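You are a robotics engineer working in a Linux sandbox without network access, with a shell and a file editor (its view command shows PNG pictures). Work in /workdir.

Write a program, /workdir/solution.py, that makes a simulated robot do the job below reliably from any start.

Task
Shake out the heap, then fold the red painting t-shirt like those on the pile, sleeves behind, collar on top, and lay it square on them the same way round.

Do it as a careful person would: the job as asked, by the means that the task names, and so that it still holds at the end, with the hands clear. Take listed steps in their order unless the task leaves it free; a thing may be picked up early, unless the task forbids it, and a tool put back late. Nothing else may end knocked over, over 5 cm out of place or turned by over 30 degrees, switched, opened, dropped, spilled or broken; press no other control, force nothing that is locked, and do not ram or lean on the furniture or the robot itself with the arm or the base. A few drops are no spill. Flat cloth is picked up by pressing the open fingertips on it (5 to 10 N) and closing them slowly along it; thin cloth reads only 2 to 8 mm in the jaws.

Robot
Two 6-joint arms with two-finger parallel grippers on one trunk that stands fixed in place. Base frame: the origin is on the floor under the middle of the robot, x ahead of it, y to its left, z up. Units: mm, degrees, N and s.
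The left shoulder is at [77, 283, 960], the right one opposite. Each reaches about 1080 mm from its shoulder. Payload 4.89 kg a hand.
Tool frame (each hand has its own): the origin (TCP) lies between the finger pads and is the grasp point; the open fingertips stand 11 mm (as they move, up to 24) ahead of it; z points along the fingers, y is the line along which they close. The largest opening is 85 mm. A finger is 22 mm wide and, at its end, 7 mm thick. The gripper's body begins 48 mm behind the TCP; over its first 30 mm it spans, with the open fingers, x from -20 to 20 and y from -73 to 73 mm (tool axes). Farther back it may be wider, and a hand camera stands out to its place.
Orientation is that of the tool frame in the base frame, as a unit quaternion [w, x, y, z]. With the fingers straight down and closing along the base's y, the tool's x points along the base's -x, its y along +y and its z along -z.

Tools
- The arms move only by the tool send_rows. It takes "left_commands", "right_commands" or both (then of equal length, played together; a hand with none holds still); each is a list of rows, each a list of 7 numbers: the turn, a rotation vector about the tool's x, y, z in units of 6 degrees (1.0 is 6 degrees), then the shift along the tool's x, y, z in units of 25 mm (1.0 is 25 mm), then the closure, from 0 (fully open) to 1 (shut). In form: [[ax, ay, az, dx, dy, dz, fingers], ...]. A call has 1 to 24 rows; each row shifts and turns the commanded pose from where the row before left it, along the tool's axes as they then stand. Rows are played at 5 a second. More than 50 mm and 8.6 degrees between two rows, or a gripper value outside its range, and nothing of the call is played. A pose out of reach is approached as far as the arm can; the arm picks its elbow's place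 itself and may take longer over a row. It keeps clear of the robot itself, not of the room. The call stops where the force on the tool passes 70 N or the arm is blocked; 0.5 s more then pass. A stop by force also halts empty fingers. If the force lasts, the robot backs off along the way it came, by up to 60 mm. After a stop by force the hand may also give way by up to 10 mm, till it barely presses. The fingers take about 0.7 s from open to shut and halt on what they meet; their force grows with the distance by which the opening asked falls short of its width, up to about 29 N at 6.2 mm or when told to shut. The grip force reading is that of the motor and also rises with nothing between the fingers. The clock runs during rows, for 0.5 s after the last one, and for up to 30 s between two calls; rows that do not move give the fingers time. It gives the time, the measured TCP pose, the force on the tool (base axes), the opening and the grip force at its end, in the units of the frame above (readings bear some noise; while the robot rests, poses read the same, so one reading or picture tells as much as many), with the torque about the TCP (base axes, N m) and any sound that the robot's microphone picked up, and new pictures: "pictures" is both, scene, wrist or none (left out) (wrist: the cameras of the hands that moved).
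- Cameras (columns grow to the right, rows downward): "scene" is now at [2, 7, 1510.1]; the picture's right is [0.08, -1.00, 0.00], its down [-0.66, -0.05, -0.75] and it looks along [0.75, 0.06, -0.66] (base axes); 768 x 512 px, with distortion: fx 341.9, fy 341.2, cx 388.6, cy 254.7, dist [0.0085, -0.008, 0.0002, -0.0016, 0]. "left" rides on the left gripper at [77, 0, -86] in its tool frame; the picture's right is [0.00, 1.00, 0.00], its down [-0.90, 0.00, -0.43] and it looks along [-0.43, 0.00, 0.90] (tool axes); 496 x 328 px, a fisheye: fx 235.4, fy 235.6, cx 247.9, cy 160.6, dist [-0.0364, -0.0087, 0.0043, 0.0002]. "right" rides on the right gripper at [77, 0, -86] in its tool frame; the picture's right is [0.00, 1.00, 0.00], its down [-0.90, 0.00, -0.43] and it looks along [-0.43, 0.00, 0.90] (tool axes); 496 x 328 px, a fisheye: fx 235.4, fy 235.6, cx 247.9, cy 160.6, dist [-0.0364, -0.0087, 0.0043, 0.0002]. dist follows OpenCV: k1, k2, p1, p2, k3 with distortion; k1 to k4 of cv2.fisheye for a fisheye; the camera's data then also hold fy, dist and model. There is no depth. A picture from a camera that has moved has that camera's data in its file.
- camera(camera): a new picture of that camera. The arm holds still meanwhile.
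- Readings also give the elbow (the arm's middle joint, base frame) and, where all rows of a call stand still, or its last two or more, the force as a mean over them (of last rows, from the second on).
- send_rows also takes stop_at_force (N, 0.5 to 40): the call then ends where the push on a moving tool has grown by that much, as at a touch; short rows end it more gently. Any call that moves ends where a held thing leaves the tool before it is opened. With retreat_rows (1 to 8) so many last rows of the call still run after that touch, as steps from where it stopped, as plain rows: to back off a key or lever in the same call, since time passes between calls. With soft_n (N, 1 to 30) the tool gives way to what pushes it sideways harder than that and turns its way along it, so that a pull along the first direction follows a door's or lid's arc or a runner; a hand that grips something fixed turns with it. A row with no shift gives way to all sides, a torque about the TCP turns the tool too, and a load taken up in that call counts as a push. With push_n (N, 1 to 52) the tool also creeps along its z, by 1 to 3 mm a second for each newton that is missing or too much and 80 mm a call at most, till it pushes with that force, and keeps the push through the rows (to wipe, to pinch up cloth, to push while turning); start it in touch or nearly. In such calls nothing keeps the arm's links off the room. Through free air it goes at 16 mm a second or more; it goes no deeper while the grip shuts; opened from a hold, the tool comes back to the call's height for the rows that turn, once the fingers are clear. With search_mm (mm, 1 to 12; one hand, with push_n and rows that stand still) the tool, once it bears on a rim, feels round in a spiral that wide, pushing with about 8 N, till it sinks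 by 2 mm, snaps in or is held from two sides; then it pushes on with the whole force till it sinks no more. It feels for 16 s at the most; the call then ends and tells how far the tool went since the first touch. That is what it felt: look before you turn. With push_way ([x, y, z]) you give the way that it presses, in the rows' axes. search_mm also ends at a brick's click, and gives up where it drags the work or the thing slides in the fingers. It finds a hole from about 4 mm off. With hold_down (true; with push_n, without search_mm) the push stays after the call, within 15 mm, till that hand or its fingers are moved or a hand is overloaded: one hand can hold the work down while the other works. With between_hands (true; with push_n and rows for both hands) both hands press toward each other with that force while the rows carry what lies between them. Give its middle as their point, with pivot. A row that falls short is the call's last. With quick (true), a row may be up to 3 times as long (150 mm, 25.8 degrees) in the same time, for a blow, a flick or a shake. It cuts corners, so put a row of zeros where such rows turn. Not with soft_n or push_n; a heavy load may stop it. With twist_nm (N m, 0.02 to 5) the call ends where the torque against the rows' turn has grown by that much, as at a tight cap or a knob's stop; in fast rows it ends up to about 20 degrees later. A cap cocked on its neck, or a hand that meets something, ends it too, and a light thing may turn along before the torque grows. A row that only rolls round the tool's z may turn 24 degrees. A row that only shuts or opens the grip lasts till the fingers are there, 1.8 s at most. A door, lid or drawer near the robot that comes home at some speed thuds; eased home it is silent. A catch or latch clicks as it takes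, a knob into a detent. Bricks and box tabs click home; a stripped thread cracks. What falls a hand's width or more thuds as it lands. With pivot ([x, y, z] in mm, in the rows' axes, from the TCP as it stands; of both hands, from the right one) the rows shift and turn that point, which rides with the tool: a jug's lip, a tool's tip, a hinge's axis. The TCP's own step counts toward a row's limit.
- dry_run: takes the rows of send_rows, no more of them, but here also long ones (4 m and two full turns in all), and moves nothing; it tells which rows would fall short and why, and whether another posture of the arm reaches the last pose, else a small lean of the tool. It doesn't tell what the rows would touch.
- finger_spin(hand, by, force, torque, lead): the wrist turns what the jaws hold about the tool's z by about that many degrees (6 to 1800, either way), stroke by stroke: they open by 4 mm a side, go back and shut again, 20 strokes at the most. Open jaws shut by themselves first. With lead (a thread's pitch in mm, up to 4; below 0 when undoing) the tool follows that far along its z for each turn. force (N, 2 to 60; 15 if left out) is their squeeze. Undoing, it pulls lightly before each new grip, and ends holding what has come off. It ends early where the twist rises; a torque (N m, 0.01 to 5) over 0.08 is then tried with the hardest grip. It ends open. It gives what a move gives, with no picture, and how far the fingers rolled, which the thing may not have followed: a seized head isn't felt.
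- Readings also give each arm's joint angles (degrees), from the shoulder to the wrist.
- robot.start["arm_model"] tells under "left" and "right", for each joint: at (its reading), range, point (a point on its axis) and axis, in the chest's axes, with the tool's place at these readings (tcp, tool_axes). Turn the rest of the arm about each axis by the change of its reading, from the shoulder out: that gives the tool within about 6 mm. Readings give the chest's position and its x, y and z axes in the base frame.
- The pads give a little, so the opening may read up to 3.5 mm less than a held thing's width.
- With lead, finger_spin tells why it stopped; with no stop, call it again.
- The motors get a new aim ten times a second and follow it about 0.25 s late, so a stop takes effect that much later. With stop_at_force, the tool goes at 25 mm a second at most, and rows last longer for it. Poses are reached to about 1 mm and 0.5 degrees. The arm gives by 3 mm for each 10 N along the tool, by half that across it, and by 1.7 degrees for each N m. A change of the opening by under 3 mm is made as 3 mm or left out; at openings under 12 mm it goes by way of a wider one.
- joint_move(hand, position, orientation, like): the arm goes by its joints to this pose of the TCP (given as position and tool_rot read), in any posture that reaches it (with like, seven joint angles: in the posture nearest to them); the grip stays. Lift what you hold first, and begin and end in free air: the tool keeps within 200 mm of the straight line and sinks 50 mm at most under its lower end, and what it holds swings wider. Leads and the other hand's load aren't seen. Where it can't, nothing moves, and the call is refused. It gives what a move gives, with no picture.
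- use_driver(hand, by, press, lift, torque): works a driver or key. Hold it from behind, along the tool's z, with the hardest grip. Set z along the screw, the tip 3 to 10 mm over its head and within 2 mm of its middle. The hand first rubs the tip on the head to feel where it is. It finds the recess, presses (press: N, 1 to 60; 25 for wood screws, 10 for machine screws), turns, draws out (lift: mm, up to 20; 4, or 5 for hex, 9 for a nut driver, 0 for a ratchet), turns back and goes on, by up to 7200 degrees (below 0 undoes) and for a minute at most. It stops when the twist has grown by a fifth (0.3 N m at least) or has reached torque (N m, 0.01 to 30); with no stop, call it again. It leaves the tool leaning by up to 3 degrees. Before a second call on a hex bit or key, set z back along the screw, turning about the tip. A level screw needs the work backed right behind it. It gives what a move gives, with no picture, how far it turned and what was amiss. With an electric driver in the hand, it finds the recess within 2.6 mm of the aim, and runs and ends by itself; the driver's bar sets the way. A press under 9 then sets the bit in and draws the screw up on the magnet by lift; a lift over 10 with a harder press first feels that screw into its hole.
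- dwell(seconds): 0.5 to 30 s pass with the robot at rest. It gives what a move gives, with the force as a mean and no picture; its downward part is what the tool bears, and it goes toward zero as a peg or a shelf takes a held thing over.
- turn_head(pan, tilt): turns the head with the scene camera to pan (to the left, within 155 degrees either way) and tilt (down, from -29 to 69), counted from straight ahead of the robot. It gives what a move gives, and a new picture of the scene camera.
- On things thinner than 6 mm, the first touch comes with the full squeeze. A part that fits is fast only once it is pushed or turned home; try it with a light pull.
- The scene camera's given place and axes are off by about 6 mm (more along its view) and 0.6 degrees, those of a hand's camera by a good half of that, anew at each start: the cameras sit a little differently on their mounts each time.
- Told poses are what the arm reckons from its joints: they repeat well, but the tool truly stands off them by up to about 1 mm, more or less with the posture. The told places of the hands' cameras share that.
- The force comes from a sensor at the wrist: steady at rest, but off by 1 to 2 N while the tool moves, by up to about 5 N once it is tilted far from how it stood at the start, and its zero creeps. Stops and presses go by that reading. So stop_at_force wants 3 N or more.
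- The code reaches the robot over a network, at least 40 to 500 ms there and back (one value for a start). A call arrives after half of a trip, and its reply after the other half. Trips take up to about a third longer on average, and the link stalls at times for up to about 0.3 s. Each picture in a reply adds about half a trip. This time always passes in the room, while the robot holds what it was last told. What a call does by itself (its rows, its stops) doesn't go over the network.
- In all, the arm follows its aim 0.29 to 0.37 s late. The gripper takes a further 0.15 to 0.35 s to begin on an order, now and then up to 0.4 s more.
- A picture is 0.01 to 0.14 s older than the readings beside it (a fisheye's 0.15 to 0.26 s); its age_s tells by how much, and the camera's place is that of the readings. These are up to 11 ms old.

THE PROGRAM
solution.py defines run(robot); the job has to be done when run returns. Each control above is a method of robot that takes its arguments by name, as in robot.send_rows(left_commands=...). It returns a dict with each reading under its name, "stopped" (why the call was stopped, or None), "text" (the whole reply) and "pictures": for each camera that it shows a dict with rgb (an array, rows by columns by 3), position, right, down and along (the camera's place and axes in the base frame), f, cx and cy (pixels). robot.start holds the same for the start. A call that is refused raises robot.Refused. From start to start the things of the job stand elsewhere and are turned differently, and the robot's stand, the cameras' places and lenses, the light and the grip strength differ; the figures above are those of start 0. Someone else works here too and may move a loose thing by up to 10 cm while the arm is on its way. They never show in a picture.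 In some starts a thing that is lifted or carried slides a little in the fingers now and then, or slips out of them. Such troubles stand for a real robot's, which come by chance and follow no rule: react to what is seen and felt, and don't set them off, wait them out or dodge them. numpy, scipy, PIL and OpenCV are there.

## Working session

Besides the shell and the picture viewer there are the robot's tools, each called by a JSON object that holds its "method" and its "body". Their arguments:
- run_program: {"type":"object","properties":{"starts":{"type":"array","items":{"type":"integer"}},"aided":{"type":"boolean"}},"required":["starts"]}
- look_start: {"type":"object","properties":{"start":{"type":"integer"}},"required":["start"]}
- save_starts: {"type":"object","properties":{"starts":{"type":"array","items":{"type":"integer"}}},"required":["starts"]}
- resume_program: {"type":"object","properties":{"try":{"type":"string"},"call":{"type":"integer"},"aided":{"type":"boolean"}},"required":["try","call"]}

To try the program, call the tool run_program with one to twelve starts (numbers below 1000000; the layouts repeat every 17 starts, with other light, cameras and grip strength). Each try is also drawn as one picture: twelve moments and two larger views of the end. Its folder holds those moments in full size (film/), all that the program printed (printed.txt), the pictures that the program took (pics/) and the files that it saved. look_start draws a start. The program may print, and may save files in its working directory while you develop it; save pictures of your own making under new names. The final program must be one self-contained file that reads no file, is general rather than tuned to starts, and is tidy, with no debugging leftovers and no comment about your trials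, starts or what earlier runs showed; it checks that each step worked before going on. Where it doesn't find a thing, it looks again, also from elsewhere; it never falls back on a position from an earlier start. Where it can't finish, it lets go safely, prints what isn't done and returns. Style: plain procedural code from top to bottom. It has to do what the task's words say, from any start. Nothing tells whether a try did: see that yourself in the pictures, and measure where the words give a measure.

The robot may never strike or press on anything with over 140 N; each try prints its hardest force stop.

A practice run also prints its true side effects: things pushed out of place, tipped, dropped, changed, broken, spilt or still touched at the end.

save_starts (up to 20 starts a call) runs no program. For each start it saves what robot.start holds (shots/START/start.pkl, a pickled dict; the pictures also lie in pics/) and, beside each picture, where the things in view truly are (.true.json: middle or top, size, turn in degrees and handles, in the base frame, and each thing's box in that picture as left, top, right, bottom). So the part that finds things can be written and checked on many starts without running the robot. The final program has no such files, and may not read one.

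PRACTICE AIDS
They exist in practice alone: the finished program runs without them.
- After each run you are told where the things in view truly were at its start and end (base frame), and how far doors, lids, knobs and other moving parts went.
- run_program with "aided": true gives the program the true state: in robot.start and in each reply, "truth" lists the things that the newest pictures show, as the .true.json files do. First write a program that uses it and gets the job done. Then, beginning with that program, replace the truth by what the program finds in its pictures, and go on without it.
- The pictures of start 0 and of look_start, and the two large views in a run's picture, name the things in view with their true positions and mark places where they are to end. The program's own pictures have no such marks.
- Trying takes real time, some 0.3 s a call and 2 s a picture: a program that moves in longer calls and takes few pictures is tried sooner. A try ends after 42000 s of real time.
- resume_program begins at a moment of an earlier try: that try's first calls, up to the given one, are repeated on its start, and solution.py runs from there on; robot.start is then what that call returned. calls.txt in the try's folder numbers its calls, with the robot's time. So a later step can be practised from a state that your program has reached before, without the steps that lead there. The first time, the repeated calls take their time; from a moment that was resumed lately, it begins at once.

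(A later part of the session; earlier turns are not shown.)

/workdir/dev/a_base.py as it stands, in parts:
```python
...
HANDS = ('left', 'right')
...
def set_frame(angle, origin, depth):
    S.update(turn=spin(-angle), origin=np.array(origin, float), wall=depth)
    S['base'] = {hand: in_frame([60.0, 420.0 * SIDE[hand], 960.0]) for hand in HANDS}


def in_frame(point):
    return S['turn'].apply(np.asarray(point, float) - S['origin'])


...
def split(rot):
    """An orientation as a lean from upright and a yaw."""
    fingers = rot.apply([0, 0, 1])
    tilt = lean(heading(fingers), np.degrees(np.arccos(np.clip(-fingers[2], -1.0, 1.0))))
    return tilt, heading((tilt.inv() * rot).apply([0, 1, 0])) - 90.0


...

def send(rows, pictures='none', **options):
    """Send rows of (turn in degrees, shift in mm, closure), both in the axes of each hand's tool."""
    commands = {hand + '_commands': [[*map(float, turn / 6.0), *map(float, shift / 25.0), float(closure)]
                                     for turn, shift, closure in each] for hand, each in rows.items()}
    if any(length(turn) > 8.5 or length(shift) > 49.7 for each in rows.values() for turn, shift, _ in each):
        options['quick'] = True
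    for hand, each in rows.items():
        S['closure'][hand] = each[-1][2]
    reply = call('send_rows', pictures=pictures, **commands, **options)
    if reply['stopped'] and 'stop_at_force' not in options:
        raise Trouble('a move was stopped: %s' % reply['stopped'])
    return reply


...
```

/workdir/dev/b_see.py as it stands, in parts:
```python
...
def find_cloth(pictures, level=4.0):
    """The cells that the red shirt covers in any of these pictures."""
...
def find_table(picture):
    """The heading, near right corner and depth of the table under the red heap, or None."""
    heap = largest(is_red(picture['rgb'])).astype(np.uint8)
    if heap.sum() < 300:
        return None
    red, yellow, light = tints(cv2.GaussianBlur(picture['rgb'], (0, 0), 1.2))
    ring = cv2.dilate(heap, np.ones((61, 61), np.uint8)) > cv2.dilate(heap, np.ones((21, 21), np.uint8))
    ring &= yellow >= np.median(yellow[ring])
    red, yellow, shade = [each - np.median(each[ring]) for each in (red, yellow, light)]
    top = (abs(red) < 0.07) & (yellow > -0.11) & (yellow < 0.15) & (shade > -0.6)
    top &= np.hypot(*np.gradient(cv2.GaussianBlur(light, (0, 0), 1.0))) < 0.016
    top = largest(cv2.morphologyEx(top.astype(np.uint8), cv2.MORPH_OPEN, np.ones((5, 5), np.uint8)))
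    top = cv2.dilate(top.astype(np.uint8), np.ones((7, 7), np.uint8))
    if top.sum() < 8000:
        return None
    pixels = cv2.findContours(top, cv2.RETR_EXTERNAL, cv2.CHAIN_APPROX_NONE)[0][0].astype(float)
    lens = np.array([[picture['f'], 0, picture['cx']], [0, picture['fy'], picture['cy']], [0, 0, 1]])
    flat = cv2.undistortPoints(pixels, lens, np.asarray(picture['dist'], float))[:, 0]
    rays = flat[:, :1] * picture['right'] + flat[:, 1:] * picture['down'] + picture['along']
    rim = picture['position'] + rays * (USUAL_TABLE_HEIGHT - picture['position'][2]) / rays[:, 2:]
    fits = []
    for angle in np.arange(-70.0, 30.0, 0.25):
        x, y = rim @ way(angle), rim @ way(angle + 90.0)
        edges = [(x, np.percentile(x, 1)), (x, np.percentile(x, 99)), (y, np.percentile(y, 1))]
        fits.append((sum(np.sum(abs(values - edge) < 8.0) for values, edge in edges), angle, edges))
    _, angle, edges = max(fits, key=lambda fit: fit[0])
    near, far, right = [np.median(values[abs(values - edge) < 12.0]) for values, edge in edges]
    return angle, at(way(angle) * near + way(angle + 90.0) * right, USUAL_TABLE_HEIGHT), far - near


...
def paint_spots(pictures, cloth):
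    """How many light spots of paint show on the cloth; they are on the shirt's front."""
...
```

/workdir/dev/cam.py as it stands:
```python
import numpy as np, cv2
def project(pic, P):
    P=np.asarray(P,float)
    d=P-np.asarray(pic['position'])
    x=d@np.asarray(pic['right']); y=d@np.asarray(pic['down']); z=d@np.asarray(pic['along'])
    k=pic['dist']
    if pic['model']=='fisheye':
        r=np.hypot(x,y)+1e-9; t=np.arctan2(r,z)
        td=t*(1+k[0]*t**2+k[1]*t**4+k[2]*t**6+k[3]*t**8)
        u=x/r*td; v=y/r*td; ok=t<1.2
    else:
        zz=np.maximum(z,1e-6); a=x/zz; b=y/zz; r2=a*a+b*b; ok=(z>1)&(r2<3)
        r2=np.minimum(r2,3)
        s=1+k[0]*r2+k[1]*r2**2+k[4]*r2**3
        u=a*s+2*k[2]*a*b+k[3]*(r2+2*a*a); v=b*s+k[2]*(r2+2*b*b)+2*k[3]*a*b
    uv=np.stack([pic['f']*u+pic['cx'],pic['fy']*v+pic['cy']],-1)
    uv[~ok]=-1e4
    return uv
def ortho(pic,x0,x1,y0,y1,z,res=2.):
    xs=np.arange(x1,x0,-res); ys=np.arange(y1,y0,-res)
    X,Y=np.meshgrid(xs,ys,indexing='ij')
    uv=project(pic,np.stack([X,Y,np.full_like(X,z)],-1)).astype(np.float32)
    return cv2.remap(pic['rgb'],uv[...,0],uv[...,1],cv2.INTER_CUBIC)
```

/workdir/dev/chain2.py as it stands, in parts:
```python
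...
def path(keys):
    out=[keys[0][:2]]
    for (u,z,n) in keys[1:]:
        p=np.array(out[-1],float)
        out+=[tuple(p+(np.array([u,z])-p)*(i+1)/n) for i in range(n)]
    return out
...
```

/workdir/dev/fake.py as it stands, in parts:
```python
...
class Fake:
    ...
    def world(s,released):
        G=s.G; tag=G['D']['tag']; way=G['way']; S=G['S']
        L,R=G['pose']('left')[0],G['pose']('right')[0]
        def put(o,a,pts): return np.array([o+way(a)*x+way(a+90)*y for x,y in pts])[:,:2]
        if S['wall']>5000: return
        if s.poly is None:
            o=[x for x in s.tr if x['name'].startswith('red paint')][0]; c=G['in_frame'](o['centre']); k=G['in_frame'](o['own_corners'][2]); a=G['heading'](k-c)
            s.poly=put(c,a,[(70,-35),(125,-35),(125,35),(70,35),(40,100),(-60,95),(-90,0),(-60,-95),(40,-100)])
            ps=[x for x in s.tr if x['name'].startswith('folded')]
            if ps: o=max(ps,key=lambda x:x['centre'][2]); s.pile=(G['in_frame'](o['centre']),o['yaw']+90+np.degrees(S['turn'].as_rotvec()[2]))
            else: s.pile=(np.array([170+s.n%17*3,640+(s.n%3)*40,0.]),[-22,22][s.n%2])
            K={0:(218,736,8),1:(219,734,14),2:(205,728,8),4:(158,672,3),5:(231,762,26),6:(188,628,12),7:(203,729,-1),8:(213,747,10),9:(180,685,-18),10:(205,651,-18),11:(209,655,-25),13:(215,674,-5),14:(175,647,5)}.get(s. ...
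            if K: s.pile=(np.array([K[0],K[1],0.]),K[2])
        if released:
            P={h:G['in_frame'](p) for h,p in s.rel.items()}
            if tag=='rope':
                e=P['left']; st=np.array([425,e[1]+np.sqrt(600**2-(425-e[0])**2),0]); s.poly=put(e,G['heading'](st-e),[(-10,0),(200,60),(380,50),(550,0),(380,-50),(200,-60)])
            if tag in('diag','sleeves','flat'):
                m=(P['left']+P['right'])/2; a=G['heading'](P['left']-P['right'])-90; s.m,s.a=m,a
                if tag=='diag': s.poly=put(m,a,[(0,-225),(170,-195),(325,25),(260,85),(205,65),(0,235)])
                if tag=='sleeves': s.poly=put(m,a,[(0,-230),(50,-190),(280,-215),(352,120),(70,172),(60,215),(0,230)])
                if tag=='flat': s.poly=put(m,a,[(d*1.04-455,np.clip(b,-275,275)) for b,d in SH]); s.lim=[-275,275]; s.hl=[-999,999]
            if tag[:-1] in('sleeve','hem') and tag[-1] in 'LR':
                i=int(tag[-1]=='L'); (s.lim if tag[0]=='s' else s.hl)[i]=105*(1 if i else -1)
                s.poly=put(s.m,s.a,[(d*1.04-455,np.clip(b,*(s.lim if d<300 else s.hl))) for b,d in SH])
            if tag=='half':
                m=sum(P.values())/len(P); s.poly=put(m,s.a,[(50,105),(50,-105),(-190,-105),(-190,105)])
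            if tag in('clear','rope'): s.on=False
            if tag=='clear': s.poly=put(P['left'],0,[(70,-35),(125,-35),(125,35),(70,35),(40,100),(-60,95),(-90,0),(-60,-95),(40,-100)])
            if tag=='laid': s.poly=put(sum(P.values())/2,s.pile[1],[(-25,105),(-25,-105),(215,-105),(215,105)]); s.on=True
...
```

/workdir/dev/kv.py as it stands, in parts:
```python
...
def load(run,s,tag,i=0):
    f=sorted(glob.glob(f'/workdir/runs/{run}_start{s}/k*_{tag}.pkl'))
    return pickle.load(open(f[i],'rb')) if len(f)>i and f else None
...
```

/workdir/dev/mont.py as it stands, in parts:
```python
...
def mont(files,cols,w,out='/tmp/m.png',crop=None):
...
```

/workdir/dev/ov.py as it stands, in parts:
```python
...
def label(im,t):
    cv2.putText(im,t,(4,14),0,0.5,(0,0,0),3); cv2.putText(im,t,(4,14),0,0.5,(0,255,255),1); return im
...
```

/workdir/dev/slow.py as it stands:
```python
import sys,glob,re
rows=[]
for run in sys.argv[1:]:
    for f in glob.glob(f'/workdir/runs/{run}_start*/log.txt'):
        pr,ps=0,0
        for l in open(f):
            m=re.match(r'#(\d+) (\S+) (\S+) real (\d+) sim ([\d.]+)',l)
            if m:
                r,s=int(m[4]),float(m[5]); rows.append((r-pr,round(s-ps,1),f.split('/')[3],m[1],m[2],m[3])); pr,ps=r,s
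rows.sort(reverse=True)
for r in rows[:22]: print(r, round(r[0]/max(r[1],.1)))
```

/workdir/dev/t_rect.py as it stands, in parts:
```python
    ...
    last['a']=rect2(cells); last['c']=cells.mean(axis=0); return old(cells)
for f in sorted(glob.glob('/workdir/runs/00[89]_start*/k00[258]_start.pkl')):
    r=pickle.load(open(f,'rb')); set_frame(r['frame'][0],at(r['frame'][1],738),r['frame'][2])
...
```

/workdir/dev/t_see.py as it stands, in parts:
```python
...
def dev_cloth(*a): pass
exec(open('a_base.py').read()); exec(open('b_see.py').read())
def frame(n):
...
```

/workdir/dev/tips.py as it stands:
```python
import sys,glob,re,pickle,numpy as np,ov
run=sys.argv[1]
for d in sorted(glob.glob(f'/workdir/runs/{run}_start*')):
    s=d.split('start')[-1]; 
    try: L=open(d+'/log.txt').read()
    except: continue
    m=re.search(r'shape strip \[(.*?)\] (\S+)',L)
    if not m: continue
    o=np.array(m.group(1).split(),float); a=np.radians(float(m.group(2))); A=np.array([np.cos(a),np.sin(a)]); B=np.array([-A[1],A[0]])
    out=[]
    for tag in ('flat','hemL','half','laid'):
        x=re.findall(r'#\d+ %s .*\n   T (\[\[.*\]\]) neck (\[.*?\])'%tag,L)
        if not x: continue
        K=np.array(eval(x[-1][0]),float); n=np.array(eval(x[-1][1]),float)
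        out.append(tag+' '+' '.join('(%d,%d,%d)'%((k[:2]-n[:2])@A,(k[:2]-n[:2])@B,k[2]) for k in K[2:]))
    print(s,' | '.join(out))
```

{"method": "run_program", "body": {"starts": [102,103,104,105,106,108,109,111,112,113,115,117], "aided": true}}

```text
start 102: the program ran to its end; ended at 232 s after 86 calls; force stops 0; side effects: none; picture: runs/015_start102/film.png
truly, at the start (base frame, mm): red painting t-shirt middle [788.0, 73.0, 775.0], its own corners (two of the hem, then the upper outer ends) [[729.0, 46.0, 741.0], [778.0, 96.0, 741.0], [894.0, 68.0, 741.0], [814.0, 36.0, 741.0]], the middle of its top edge [805.0, 52.0, 816.0], 17% lying open
truly, at the end (base frame, mm): red painting t-shirt middle [640.0, 635.0, 795.0], its own corners (two of the hem, then the upper outer ends) [[694.0, 698.0, 787.0], [712.0, 589.0, 794.0], [694.0, 638.0, 793.0], [655.0, 711.0, 793.0]], the middle of its top edge [777.0, 654.0, 776.0], 31% lying open; folded painting t-shirt middle [654.0, 631.0, 771.0], turned -80.0 degrees; folded painting t-shirt middle [665.0, 638.0, 750.0], turned -82.0 degrees
final off 0 7 turn 2 size 243 x 224 fill 0.95 green 0
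final off 0 7 turn 2 size 243 x 223 fill 0.95 green 0
The red t-shirt lies folded on the pile.

start 103: the program ran to its end; ended at 258 s after 88 calls; force stops 0; side effects: none; picture: runs/015_start103/film.png
truly, at the start (base frame, mm): red painting t-shirt middle [604.0, 101.0, 775.0], its own corners (two of the hem, then the upper outer ends) [[541.0, 87.0, 741.0], [599.0, 124.0, 741.0], [707.0, 72.0, 741.0], [622.0, 58.0, 741.0]], the middle of its top edge [616.0, 76.0, 816.0], 17% lying open; folded painting t-shirt middle [513.0, 707.0, 771.0], turned -76.0 degrees
truly, at the end (base frame, mm): red painting t-shirt middle [503.0, 718.0, 792.0], its own corners (two of the hem, then the upper outer ends) [[599.0, 860.0, 742.0], [597.0, 644.0, 792.0], [525.0, 670.0, 787.0], [537.0, 805.0, 786.0]], the middle of its top edge [630.0, 736.0, 774.0], 32% lying open; folded painting t-shirt middle [505.0, 713.0, 771.0], turned -73.0 degrees; folded painting t-shirt middle [515.0, 720.0, 750.0], turned -75.0 degrees
Not as it should be: the folded shirt is not the size of those on the pile.
final off 6 7 turn -1 size 238 x 239 fill 0.92 green 0
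final off 6 7 turn -1 size 235 x 230 fill 0.94 green 0
The red t-shirt lies folded on the pile.

start 104: the program ran to its end; ended at 230 s after 89 calls; force stops 0; side effects: none; picture: runs/015_start104/film.png
truly, at the start (base frame, mm): red painting t-shirt middle [631.0, -91.0, 775.0], its own corners (two of the hem, then the upper outer ends) [[568.0, -75.0, 741.0], [637.0, -67.0, 741.0], [709.0, -163.0, 741.0], [627.0, -137.0, 741.0]], the middle of its top edge [630.0, -118.0, 816.0], 17% lying open
truly, at the end (base frame, mm): red painting t-shirt middle [887.0, 430.0, 793.0], its own corners (two of the hem, then the upper outer ends) [[993.0, 427.0, 790.0], [903.0, 325.0, 789.0], [933.0, 400.0, 786.0], [963.0, 438.0, 789.0]], the middle of its top edge [990.0, 349.0, 783.0], 31% lying open; folded painting t-shirt middle [897.0, 423.0, 771.0], turned -124.0 degrees; folded painting t-shirt middle [910.0, 419.0, 750.0], turned -127.0 degrees
final off -3 -1 turn -3 size 242 x 227 fill 0.96 green 0
final off -3 -1 turn -3 size 242 x 224 fill 0.96 green 0
The red t-shirt lies folded on the pile.

start 105: the program ran to its end; ended at 186 s after 71 calls; force stops 0; side effects: none; picture: runs/015_start105/film.png
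truly, at the start (base frame, mm): red painting t-shirt middle [616.0, -137.0, 775.0], its own corners (two of the hem, then the upper outer ends) [[561.0, -102.0, 741.0], [629.0, -116.0, 741.0], [670.0, -229.0, 741.0], [599.0, -179.0, 741.0]], the middle of its top edge [608.0, -162.0, 816.0], 17% lying open
truly, at the end (base frame, mm): red painting t-shirt middle [683.0, -31.0, 744.0], its own corners (two of the hem, then the upper outer ends) [[826.0, 184.0, 742.0], [982.0, -43.0, 752.0], [692.0, -309.0, 747.0], [444.0, 134.0, 743.0]], the middle of its top edge [493.0, -135.0, 742.0], 96% lying open; folded painting t-shirt middle [876.0, 416.0, 771.0], turned -121.0 degrees
Attempt 1 stopped: the shirt did not come to lie smooth.
dev deadline in flat

start 106: the program ran to its end; ended at 210 s after 86 calls; force stops 0; side effects: none; picture: runs/015_start106/film.png
truly, at the start (base frame, mm): red painting t-shirt middle [557.0, 77.0, 775.0], its own corners (two of the hem, then the upper outer ends) [[492.0, 71.0, 741.0], [555.0, 101.0, 741.0], [655.0, 34.0, 741.0], [568.0, 32.0, 741.0]], the middle of its top edge [566.0, 51.0, 816.0], 17% lying open; folded painting t-shirt middle [414.0, 597.0, 771.0], turned -88.0 degrees
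truly, at the end (base frame, mm): red painting t-shirt middle [394.0, 606.0, 796.0], its own corners (two of the hem, then the upper outer ends) [[468.0, 625.0, 798.0], [475.0, 597.0, 788.0], [454.0, 546.0, 791.0], [401.0, 707.0, 791.0]], the middle of its top edge [522.0, 620.0, 783.0], 28% lying open; folded painting t-shirt middle [406.0, 604.0, 771.0], turned -85.0 degrees; folded painting t-shirt middle [419.0, 607.0, 750.0], turned -86.0 degrees
Not as it should be: the folded shirt is not the size of those on the pile.
final off -1 3 turn 5 size 227 x 197 fill 0.97 green 0
final off -1 3 turn 5 size 230 x 196 fill 0.96 green 0
The red t-shirt lies folded on the pile.

start 108: the program ran to its end; ended at 218 s after 88 calls; force stops 0; side effects: none; picture: runs/015_start108/film.png
truly, at the start (base frame, mm): red painting t-shirt middle [572.0, -311.0, 775.0], its own corners (two of the hem, then the upper outer ends) [[523.0, -268.0, 741.0], [588.0, -292.0, 741.0], [611.0, -410.0, 741.0], [548.0, -350.0, 741.0]], the middle of its top edge [560.0, -335.0, 816.0], 17% lying open
truly, at the end (base frame, mm): red painting t-shirt middle [725.0, 174.0, 794.0], its own corners (two of the hem, then the upper outer ends) [[831.0, 168.0, 792.0], [757.0, 82.0, 794.0], [737.0, 133.0, 794.0], [800.0, 209.0, 794.0]], the middle of its top edge [828.0, 103.0, 783.0], 30% lying open; folded painting t-shirt middle [732.0, 170.0, 771.0], turned -119.0 degrees; folded painting t-shirt middle [745.0, 169.0, 750.0], turned -121.0 degrees
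Not as it should be: the sides are not folded in evenly.
final off -2 0 turn -1 size 238 x 220 fill 0.95 green 0
final off -2 0 turn -1 size 239 x 218 fill 0.95 green 0
The red t-shirt lies folded on the pile.

start 109: the program ran to its end; ended at 213 s after 86 calls; force stops 0; side effects: none; picture: runs/015_start109/film.png
truly, at the start (base frame, mm): red painting t-shirt middle [781.0, 39.0, 775.0], its own corners (two of the hem, then the upper outer ends) [[732.0, -2.0, 741.0], [766.0, 58.0, 741.0], [885.0, 61.0, 741.0], [816.0, 10.0, 741.0]], the middle of its top edge [803.0, 23.0, 816.0], 17% lying open; folded painting t-shirt middle [559.0, 624.0, 771.0], turned -91.0 degrees; folded painting t-shirt middle [568.0, 626.0, 750.0], turned -94.0 degrees
truly, at the end (base frame, mm): red painting t-shirt middle [544.0, 624.0, 795.0], its own corners (two of the hem, then the upper outer ends) [[633.0, 676.0, 788.0], [614.0, 563.0, 787.0], [553.0, 535.0, 790.0], [580.0, 666.0, 790.0]], the middle of its top edge [677.0, 632.0, 776.0], 31% lying open; folded painting t-shirt middle [553.0, 626.0, 771.0], turned -89.0 degrees; folded painting t-shirt middle [561.0, 626.0, 750.0], turned -91.0 degrees
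final off -0 -0 turn 2 size 243 x 220 fill 0.95 green 0
final off -0 -0 turn 2 size 244 x 219 fill 0.95 green 0
The red t-shirt lies folded on the pile.

start 111: the program ran to its end; ended at 257 s after 105 calls; force stops 0; side effects: none; picture: runs/015_start111/film.png
truly, at the start (base frame, mm): red painting t-shirt middle [638.0, -222.0, 775.0], its own corners (two of the hem, then the upper outer ends) [[575.0, -235.0, 741.0], [633.0, -198.0, 741.0], [740.0, -252.0, 741.0], [655.0, -264.0, 741.0]], the middle of its top edge [650.0, -246.0, 816.0], 17% lying open; folded painting t-shirt middle [435.0, 280.0, 771.0], turned -108.0 degrees; folded painting t-shirt middle [445.0, 281.0, 750.0], turned -111.0 degrees
truly, at the end (base frame, mm): red painting t-shirt middle [418.0, 306.0, 795.0], its own corners (two of the hem, then the upper outer ends) [[508.0, 318.0, 793.0], [469.0, 257.0, 791.0], [444.0, 280.0, 786.0], [476.0, 370.0, 792.0]], the middle of its top edge [537.0, 252.0, 780.0], 29% lying open; folded painting t-shirt middle [424.0, 301.0, 771.0], turned -111.0 degrees; folded painting t-shirt middle [432.0, 298.0, 750.0], turned -112.0 degrees
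final off 2 2 turn 4 size 229 x 209 fill 0.96 green 0
final off 2 2 turn 4 size 228 x 208 fill 0.96 green 0
The red t-shirt lies folded on the pile.

start 112: the program ran to its end; ended at 208 s after 86 calls; force stops 0; side effects: none; picture: runs/015_start112/film.png
truly, at the start (base frame, mm): red painting t-shirt middle [777.0, 93.0, 775.0], its own corners (two of the hem, then the upper outer ends) [[714.0, 78.0, 741.0], [772.0, 117.0, 741.0], [880.0, 65.0, 741.0], [795.0, 51.0, 741.0]], the middle of its top edge [790.0, 69.0, 816.0], 17% lying open
truly, at the end (base frame, mm): red painting t-shirt middle [614.0, 565.0, 796.0], its own corners (two of the hem, then the upper outer ends) [[683.0, 570.0, 790.0], [655.0, 492.0, 787.0], [669.0, 491.0, 784.0], [637.0, 625.0, 791.0]], the middle of its top edge [751.0, 539.0, 782.0], 29% lying open; folded painting t-shirt middle [634.0, 562.0, 771.0], turned -106.0 degrees; folded painting t-shirt middle [641.0, 556.0, 750.0], turned -107.0 degrees
final off -1 -1 turn 7 size 242 x 220 fill 0.93 green 0
final off -1 -1 turn 7 size 243 x 219 fill 0.93 green 0
The red t-shirt lies folded on the pile.

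start 113: the program ran to its end; ended at 224 s after 88 calls; force stops 0; side effects: none; picture: runs/015_start113/film.png
truly, at the start (base frame, mm): red painting t-shirt middle [704.0, 278.0, 775.0], its own corners (two of the hem, then the upper outer ends) [[653.0, 238.0, 741.0], [689.0, 297.0, 741.0], [808.0, 296.0, 741.0], [738.0, 247.0, 741.0]], the middle of its top edge [725.0, 261.0, 816.0], 17% lying open; folded painting t-shirt middle [556.0, 776.0, 771.0], turned -115.0 degrees; folded painting t-shirt middle [566.0, 781.0, 750.0], turned -118.0 degrees
truly, at the end (base frame, mm): red painting t-shirt middle [542.0, 787.0, 794.0], its own corners (two of the hem, then the upper outer ends) [[650.0, 785.0, 795.0], [578.0, 681.0, 798.0], [538.0, 720.0, 789.0], [601.0, 846.0, 794.0]], the middle of its top edge [659.0, 734.0, 782.0], 31% lying open; folded painting t-shirt middle [551.0, 782.0, 771.0], turned -112.0 degrees; folded painting t-shirt middle [559.0, 779.0, 750.0], turned -114.0 degrees
final off -2 -1 turn -1 size 235 x 225 fill 0.95 green 0
final off -2 -1 turn -1 size 235 x 222 fill 0.95 green 0
The red t-shirt lies folded on the pile.

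start 115: the program ran to its end; ended at 0 s after 1 calls; force stops 0; side effects: none; picture: runs/015_start115/film.png
truly, at the start (base frame, mm): red painting t-shirt middle [818.0, 286.0, 775.0], its own corners (two of the hem, then the upper outer ends) [[761.0, 254.0, 741.0], [806.0, 307.0, 741.0], [924.0, 287.0, 741.0], [846.0, 250.0, 741.0]], the middle of its top edge [836.0, 266.0, 816.0], 17% lying open
truly, at the end (base frame, mm): red painting t-shirt middle [818.0, 286.0, 775.0], its own corners (two of the hem, then the upper outer ends) [[761.0, 254.0, 741.0], [806.0, 307.0, 741.0], [924.0, 287.0, 741.0], [846.0, 250.0, 741.0]], the middle of its top edge [836.0, 266.0, 816.0], 17% lying open
Nothing is done: the red shirt is not in view.

start 117: the program ran to its end; ended at 130 s after 56 calls; force stops 0; side effects: ts shirt is still touched; picture: runs/015_start117/film.png
truly, at the start (base frame, mm): red painting t-shirt middle [772.0, 51.0, 775.0], its own corners (two of the hem, then the upper outer ends) [[723.0, 8.0, 741.0], [756.0, 69.0, 741.0], [875.0, 76.0, 741.0], [808.0, 22.0, 741.0]], the middle of its top edge [794.0, 36.0, 816.0], 17% lying open
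truly, at the end (base frame, mm): red painting t-shirt middle [711.0, 174.0, 747.0], its own corners (two of the hem, then the upper outer ends) [[967.0, 275.0, 769.0], [941.0, 112.0, 759.0], [584.0, 132.0, 755.0], [601.0, 319.0, 741.0]], the middle of its top edge [492.0, 169.0, 742.0], 70% lying open
solution.py:708: RuntimeWarning: invalid value encountered in arccos
  slant = np.degrees(np.arccos(-rot.apply([0, 0, 1])[2]))
hemL ValueError: cannot convert float NaN to integer
```

```bash
cd /workdir/dev; python3 slow.py 015 | head -8; python3 tips.py 015; cd ../runs; grep -H "MISSED\|NOT FLAT\|TROUBLE\|insist False" 015*/log.txt | cut -c1-150; for s in 102 103 104 106 108 109 111 112 113; do echo $s $(grep "^shape" 015_start$s/log.txt | awk '{print $2,$NF}') $(grep "^out" 015_start$s/log.txt) $(tail -3 015_start$s/log.txt | grep -o "real [0-9]*"); done; cd ../dev; python3 ov.py 015 5 380 55 fin.0:left 102 103 104 106 108 109 111 112 113 >/dev/null 2>&1; ls ../runs/015_start102/*.pkl | xargs -n1 basename | tr '\n' ' '; python3 ov.py b=0,420,60,480 015 5 380 55 laid.-1 102 103 104 106 108 109 111 112 113
```

```text
(410, 4.5, '015_start102', '31', 'sleeves', 'send13') 91
(394, 5.7, '015_start104', '36', 'sleeves', 'send1P') 69
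(366, 5.7, '015_start111', '35', 'sleeves', 'send1P') 64
(345, 3.8, '015_start103', '31', 'sleeves', 'send13') 91
(324, 5.1, '015_start113', '33', 'sleeves', 'send12') 64
(322, 6.0, '015_start103', '78', 'draw', 'send1P') 54
(304, 4.8, '015_start102', '32', 'sleeves', 'send12') 63
(300, 3.7, '015_start108', '16', 'heap', 'send6') 81
102 flat (107,-198,3) (97,164,3) | hemL (93,-23,21) (91,69,19) | half (-89,11,12) (-118,66,11) | laid (-84,-1,55) (-108,77,55)
103 flat (88,-155,3) (107,156,3) | hemL (96,-77,12) (116,155,3) | half (-116,-75,7) (-137,83,7) | laid (-111,-52,49) (-83,80,48)
104 flat (109,-225,3) (98,173,3) | hemL (119,-22,39) (90,49,19) | half (-109,5,7) (-85,48,10) | laid (-75,7,48) (-73,56,51)
106 flat (90,-143,4) (106,168,3) | hemL (81,-52,14) (116,169,3) | half (-22,-62,17) (-72,122,22) | laid (-75,-65,53) (-109,100,53)
108 flat (116,-163,5) (76,169,6) | hemL (102,-58,24) (69,41,12) | half (-107,-37,15) (-117,75,20) | laid (-92,-22,56) (-78,75,56)
109 flat (68,-174,22) (87,166,3) | hemL (66,-58,25) (84,56,18) | half (-134,-93,13) (-101,41,10) | laid (-122,-99,52) (-97,33,52)
111 flat (86,-174,3) (94,151,9) | hemL (80,-38,18) (96,66,25) | half (-100,-17,7) (-101,87,19) | laid (-96,-3,48) (-95,92,54)
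112 flat (97,-179,11) (102,170,3) | hemL (104,-30,13) (110,170,3) | half (-59,-81,15) (-144,66,15) | laid (-67,-65,46) (-129,56,52)
113 flat (127,-189,3) (99,161,3) | hemL (114,-61,25) (91,71,19) | half (-114,-75,17) (-130,65,11) | laid (-98,-69,51) (-102,72,56)
015_start103/log.txt:insist False the folded shirt is not the size of those on the pile
015_start105/log.txt:NOT FLAT
015_start105/log.txt:NOT FLAT
015_start105/log.txt:NOT FLAT
015_start105/log.txt:TROUBLE flat the shirt did not come to lie smooth
015_start106/log.txt:insist False the folded shirt is not the size of those on the pile
015_start108/log.txt:insist False the sides are not folded in evenly
015_start111/log.txt:NOT FLAT
102 flat 469 strip 465 packet 254 packet 245 packet 245 out [6. 3.] fill 0.98 out [5. 5.] fill 0.97 out [5. 5.] fill 0.97
103 flat 477 strip 470 packet 249 packet 251 packet 240 out [2. 3.] fill 0.94 out [12. 6.] fill 0.92 out [9. 2.] fill 0.95
104 flat 470 strip 471 packet 250 packet 244 packet 245 out [1. 2.] fill 0.97 out [3. 7.] fill 0.97 out [3. 7.] fill 0.97
106 flat 464 strip 469 packet 220 packet 230 packet 232 out [8. 6.] fill 0.93 out [5. 2.] fill 0.97 out [3. 2.] fill 0.97
108 flat 464 strip 471 packet 244 packet 241 packet 241 out [6. 5.] fill 0.96 out [5. 5.] fill 0.96 out [5. 6.] fill 0.96
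109 flat 468 strip 468 packet 242 packet 245 packet 246 out [2. 2.] fill 0.97 out [4. 9.] fill 0.96 out [2. 7.] fill 0.96
111 flat 470 flat 465 strip 466 packet 238 packet 230 packet 230 out [7. 6.] fill 0.93 out [3. 3.] fill 0.97 out [3. 2.] fill 0.96
112 flat 483 strip 481 packet 263 packet 247 packet 248 out [10. 3.] fill 0.92 out [ 4. 13.] fill 0.98 out [ 5. 11.] fill 0.97
113 flat 470 strip 469 packet 242 packet 237 packet 237 out [8. 3.] fill 0.97 out [3. 7.] fill 0.96 out [3. 7.] fill 0.96
k001_start.pkl k003_start.pkl k008_start.pkl k009_heap.pkl k010_heap.pkl k018_rope.pkl k019_rope.pkl k025_diag.pkl k026_diag.pkl k032_sleeves.pkl k033_sleeves.pkl k040_flat.pkl k041_sleeveR.pkl k046_sleeveR.pkl k047_hemR.pkl k052_hemR.pkl k053_sleeveL.pkl k058_sleeveL.pkl k059_hemL.pkl k064_hemL.pkl k065_half.pkl k070_half.pkl k071_fetch.pkl k074_fetch.pkl k075_draw.pkl k081_laid.pkl k082_fin.pkl k085_return.pkl k086_fin.pkl 
```

View /tmp/m.png

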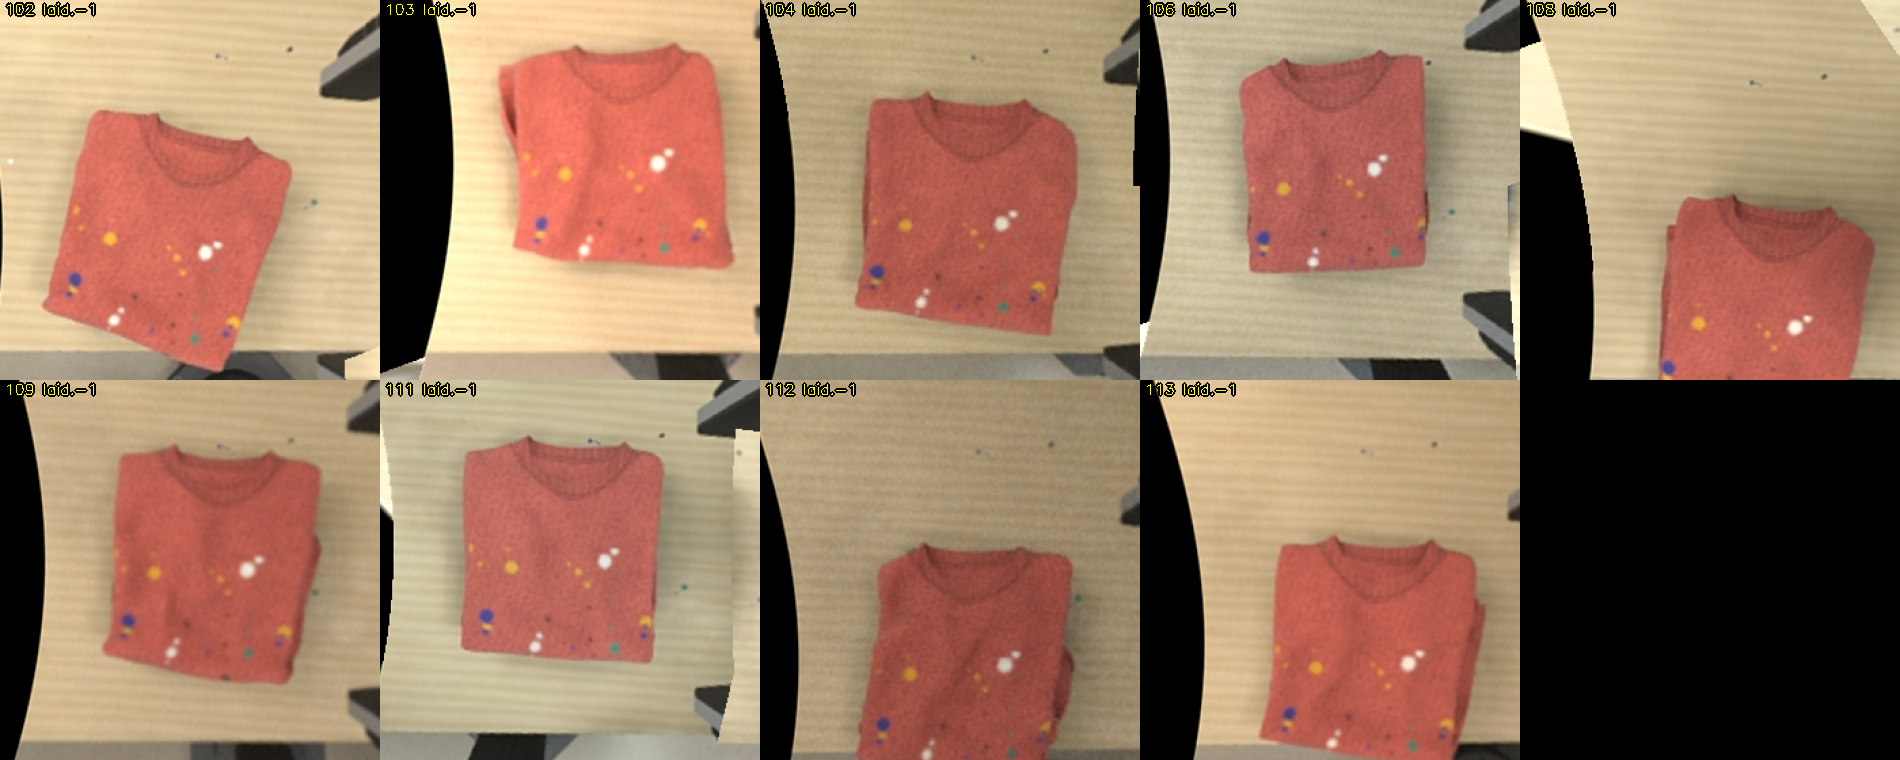

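```bash
cd /workdir/runs; grep -A2 "^shape flat" 015_start105/log.txt 015_start111/log.txt -h | cut -c1-200; grep "^hem\|^spots\|^check\|^place" 015_start105/log.txt | cut -c1-120; cd ../dev;  ls ../runs/015_start105/*.pkl | xargs -n1 basename | tr '\n' ' '; python3 - <<'E'
import glob,os
for s in (105,111):
    print([os.path.basename(f)[1:-4] for f in sorted(glob.glob(f'/workdir/runs/015_start{s}/k*.pkl'))])
E
```

```text
shape flat [ 82. 249.] 0.0 len 472 
     L [-13, 3, 25, 27, 11, 59, 129, 181, 215, 239, 253, 241, 239, 239, 237, 235, 231, 225, 217, 215, 213, 209, 209] 
     R [-77, -103, -125, -149, -165, -175, -185, -199, -213, -207, -207, -213, -221, -243, -239, -235, -229, -227, -221, -217, -213, -207, -199]
--
shape flat [ 85. 276.] -2.4 len 469 
     L [-19, 0, 21, 15, 10, 79, 158, 209, 220, 233, 240, 240, 241, 242, 235, 234, 232, 231, 226, 221, 219, 221, 205] 
     R [-97, -118, -139, -157, -172, -183, -198, -213, -217, -214, -217, -222, -233, -245, -238, -235, -232, -229, -227, -224, -221, -216, -213]
--
shape flat [ 82. 263.] -0.4 len 473 
     L [-17, 3, 23, 17, 12, 80, 146, 198, 228, 246, 262, 251, 249, 239, 237, 231, 231, 226, 224, 222, 220, 220, 218] 
     R [-93, -113, -133, -155, -168, -182, -198, -220, -212, -212, -216, -221, -233, -243, -235, -233, -231, -229, -226, -222, -220, -218, -210]
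--
shape flat [151. 231.] 2.7 len 470 
     L [108, 147, 186, 205, 204, 206, 208, 206, 201, 198, 175, 174, 173, 172, 171, 170, 167, 166, 166, 163, 160, 159, 158] 
     R [-114, -167, -198, -203, -204, -199, -196, -189, -182, -169, -170, -171, -172, -171, -171, -170, -169, -168, -167, -162, -159, -158, -149]
--
shape flat [156. 264.] -0.8 len 465 
     L [124, 165, 195, 197, 198, 198, 198, 198, 197, 175, 175, 176, 176, 176, 176, 177, 175, 175, 174, 174, 174, 172] 
     R [-116, -161, -197, -219, -217, -210, -208, -206, -199, -191, -177, -176, -176, -176, -176, -175, -175, -175, -175, -174, -174, -174]
check left [323. 405.   0.] 43 dist [  6. 195. 464.  69.]
check right [12. 11.  0.] -129 dist [502. 307.  41. 434.]
hem [315. 317.   0.] [299. 123.   0.] 194 0.65
check left [ 17. 484.   0.] 116 dist [  8. 318. 420. 350.]
check right [329. 191.   0.] -26 dist [431. 111. 341.  79.]
hem [252. 450.   0.] [387.  86.   0.] 388 0.99
spots 0
place (np.float64(95.60971653197724), array([110., 260.,   0.]), 0.0)
spots 0 area 170536.0
check left [297. 500.   0.] 104 dist [ 16. 283. 502. 374.]
check right [253.  39.   0.] -107 dist [476. 522. 314. 231.]
hem [330. 458.   0.] [353.  60.   0.] 398 0.9
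spots 0
place (np.float64(95.60971653197724), array([110., 260.,   0.]), 0.0)
spots 0 area 176028.0
check left [303. 503.   0.] 104 dist [ 20. 282. 520. 371.]
check right [240.  52.   0.] -109 dist [456. 528. 336. 229.]
hem [310. 484.   0.] [361.  87.   0.] 400 0.87
spots 0
place (np.float64(95.60971653197724), array([110., 260.,   0.]), 0.0)
spots 0 area 175748.0
k001_start.pkl k003_start.pkl k008_start.pkl k009_heap.pkl k010_heap.pkl k019_rope.pkl k020_rope.pkl k026_diag.pkl k027_diag.pkl k033_sleeves.pkl k034_sleeves.pkl k041_flat.pkl k042_flat.pkl k048_sleeves.pkl k049_sleeves.pkl k056_flat.pkl k057_flat.pkl k063_sleeves.pkl k064_sleeves.pkl k071_flat.pkl ['001_start', '003_start', '008_start', '009_heap', '010_heap', '019_rope', '020_rope', '026_diag', '027_diag', '033_sleeves', '034_sleeves', '041_flat', '042_flat', '048_sleeves', '049_sleeves', '056_flat', '057_flat', '063_sleeves', '064_sleeves', '071_flat']
['001_start', '003_start', '008_start', '009_heap', '010_heap', '018_rope', '019_rope', '025_diag', '026_diag', '032_sleeves', '033_sleeves', '040_flat', '041_flat', '047_sleeves', '048_sleeves', '055_flat', '056_sleeveR', '061_sleeveR', '062_hemR', '067_hemR', '068_sleeveL', '073_sleeveL', '074_hemL', '079_hemL', '080_half', '085_half', '086_fetch', '090_fetch', '091_draw', '097_laid', '098_fin', '101_return', '104_return', '105_fin']
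```

View /workdir/runs/015_start115/pics/000_scene.png

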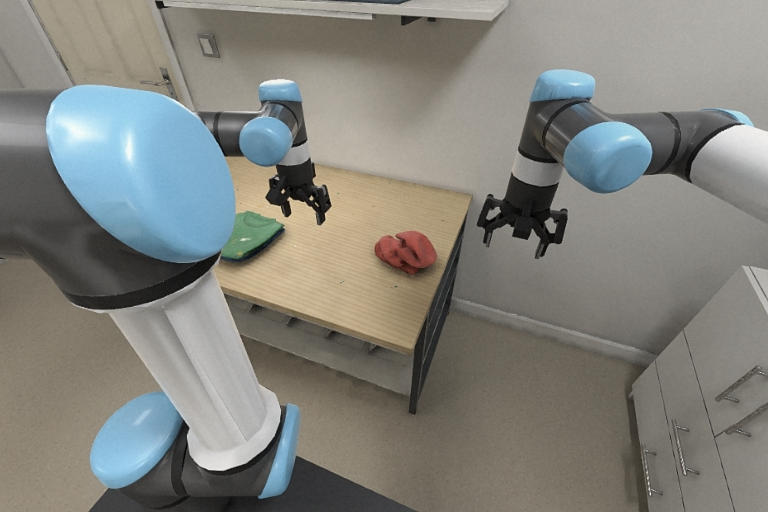

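```bash
cd /workdir/dev; cat > t_tab2.py <<'E'
import pickle,sys,numpy as np,cv2
src=open('a_base.py').read()+open('b_see.py').read().replace("    fits = []\n","    fits = []; global DBG; DBG=(top,rim)\n")
exec(src)
r=pickle.load(open('/workdir/runs/015_start115/k001_start.pkl','rb')); p=r['pictures']['scene']
print(find_table(p))
top,rim=DBG; im=p['rgb'][:,:,::-1].copy(); im[top>0]=im[top>0]//2+[0,100,0]
cv2.imwrite('/tmp/t.png',im)
E
python3 t_tab2.py; python3 ov.py b=-60,640,-40,600 015 6 315 6 19,26,33,41,48,56 105; cp /tmp/m.png /tmp/m1.png;  python3 ov.py b=-60,640,-40,600 015 6 315 6 18,25,32,40,47,55 111; python3 -c "
import cv2,numpy as np
cv2.imwrite('/tmp/m.png',np.vstack([cv2.imread('/tmp/m1.png'),cv2.imread('/tmp/m.png')]))"
```

```text
(np.float64(-30.0), array([-136.09460092,  700.00433131,  740.        ]), np.float64(279.6993581348794))
```

View /tmp/t.png

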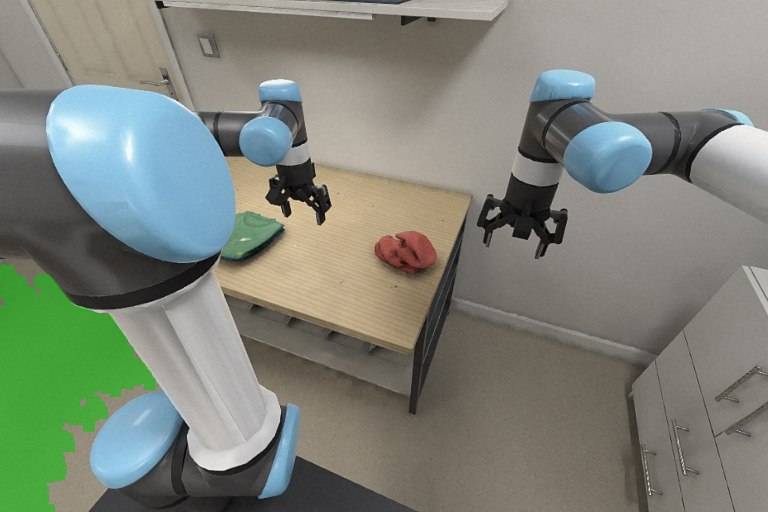

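View /tmp/m.png

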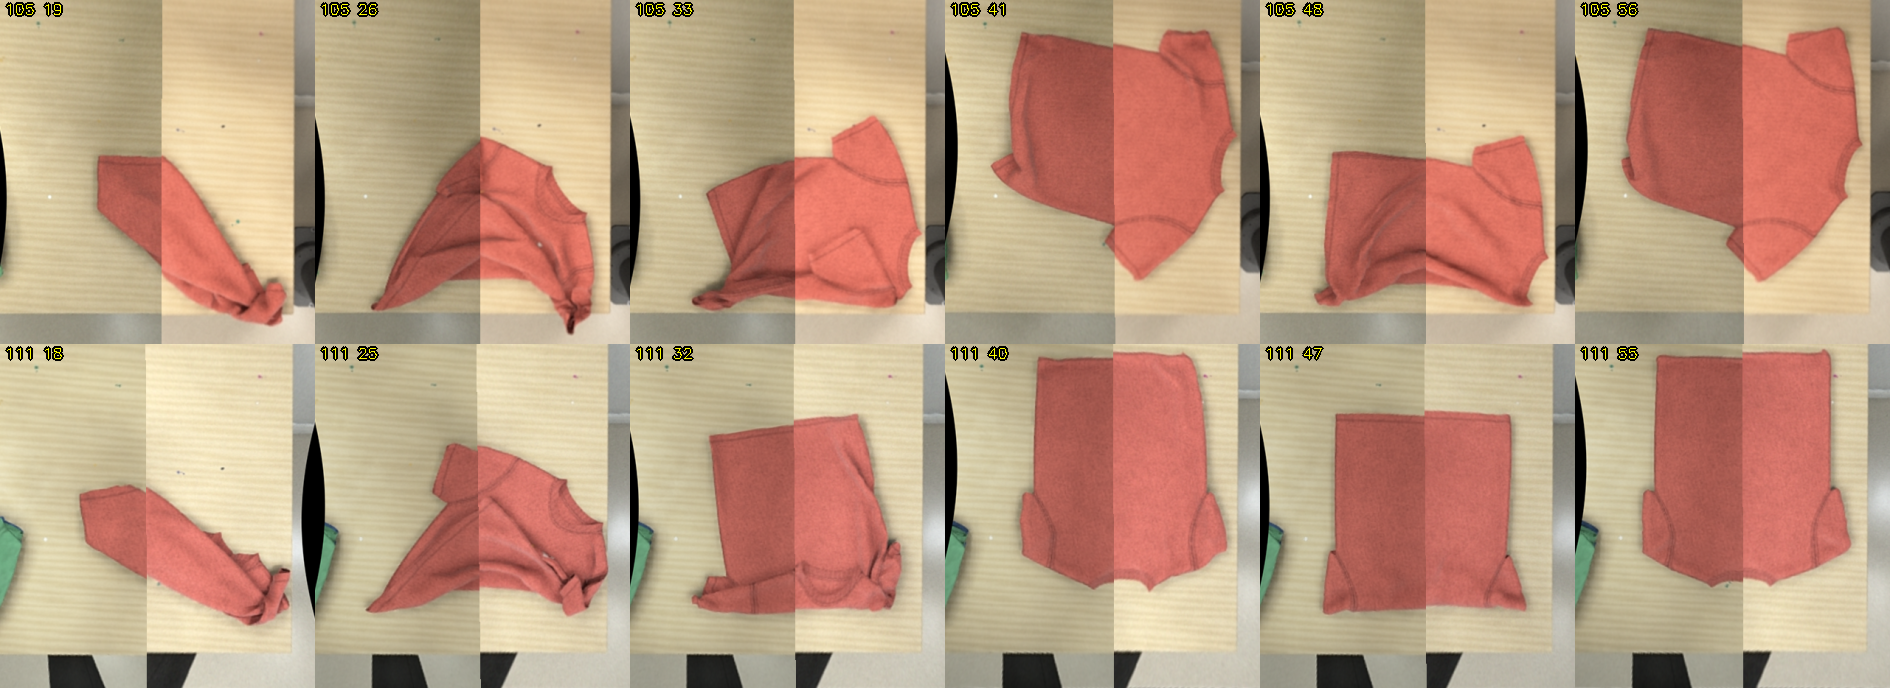

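```bash
cd /workdir/dev; cat > flings.py <<'E'
import glob,pickle,re,numpy as np,cv2,os
src=open('a_base.py').read()+open('b_see.py').read()
src='\n'.join(l for l in src.split('\n') if not l.rstrip().endswith('#dev'))
exec(src)
out=[]
for d in sorted(glob.glob('/workdir/runs/01[0-9]_start*')+glob.glob('/workdir/runs/00[89]_start*')):
    if not os.path.exists(d+'/log.txt'): continue
    L=open(d+'/log.txt').read().split('\n')
    for i,l in enumerate(L):
        m=re.match(r'#(\d+) (diag|sleeves|rope|flat) ',l)
        if not m: continue
        z=re.findall(r'\[(-?\d+), (-?\d+), (-?\d+)\] g',l)
        if len(z)<2 or min(int(z[0][2]),int(z[1][2]))<280 or max(int(z[0][2]),int(z[1][2]))>340 or l.count('g8')<2: continue
        f=f'{d}/k{int(m[1]):03d}_{m[2]}.pkl'
        if not os.path.exists(f): continue
        r=pickle.load(open(f,'rb'))
        if 'left' not in r['pictures'] or 'right' not in r['pictures']: continue
        set_frame(*r['frame']); pics=[r['pictures'][h] for h in HANDS]
        try: cloth=find_cloth(pics)
        except Trouble: continue
        t=[o for o in r.get('truth',[]) if o['name'].startswith('red paint')]
        K=np.array([in_frame(k) for k in t[0]['own_corners']+[t[0]['neck']]]) if t else None
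        prev=[x for x in L[:i] if x.startswith('#')][-1]; held=np.array(re.findall(r'\[(-?\d+), (-?\d+), (-?\d+)\] g',prev),float)
        out.append(dict(run=d.split('/')[-1].replace('_start','/'),n=int(m[1]),tag=m[2],cloth=cloth,K=K,held=held,f=f,spots=paint_spots(pics,cloth)))
pickle.dump(out,open('flings.pkl','wb')); import collections; print(collections.Counter(o['tag'] for o in out))
E
python3 flings.py; cat > fv.py <<'E'
import pickle,sys,numpy as np,cv2,mont,ov
F=pickle.load(open('flings.pkl','rb'))
def tile(o,box=(-60,520,-40,560),w=190,marks=()):
    im=ov.top(pickle.load(open(o['f'],'rb')),4,None,box,res=(box[3]-box[2])/w)[:,:,::-1].copy(); res=(box[3]-box[2])/w
    def px(p): return int((box[3]-p[1])/res),int((box[1]-p[0])/res)
    if o['K'] is not None:
        for k,c in zip(o['K'],[(255,0,0),(255,0,0),(0,160,0),(0,160,0),(0,0,0)]): cv2.circle(im,px(k),3,c,-1)
    for p,c in marks: cv2.circle(im,px(p),6,c,2)
    return ov.label(im,f"{o['run']} {o['n']} s{o['spots']}")
if __name__=='__main__':
    mont.mont([tile(o) for o in F if o['tag']==sys.argv[1]],10,190)
E
python3 fv.py diag
```

```text
Counter({'flat': 63, 'rope': 61, 'sleeves': 52, 'diag': 51})
```

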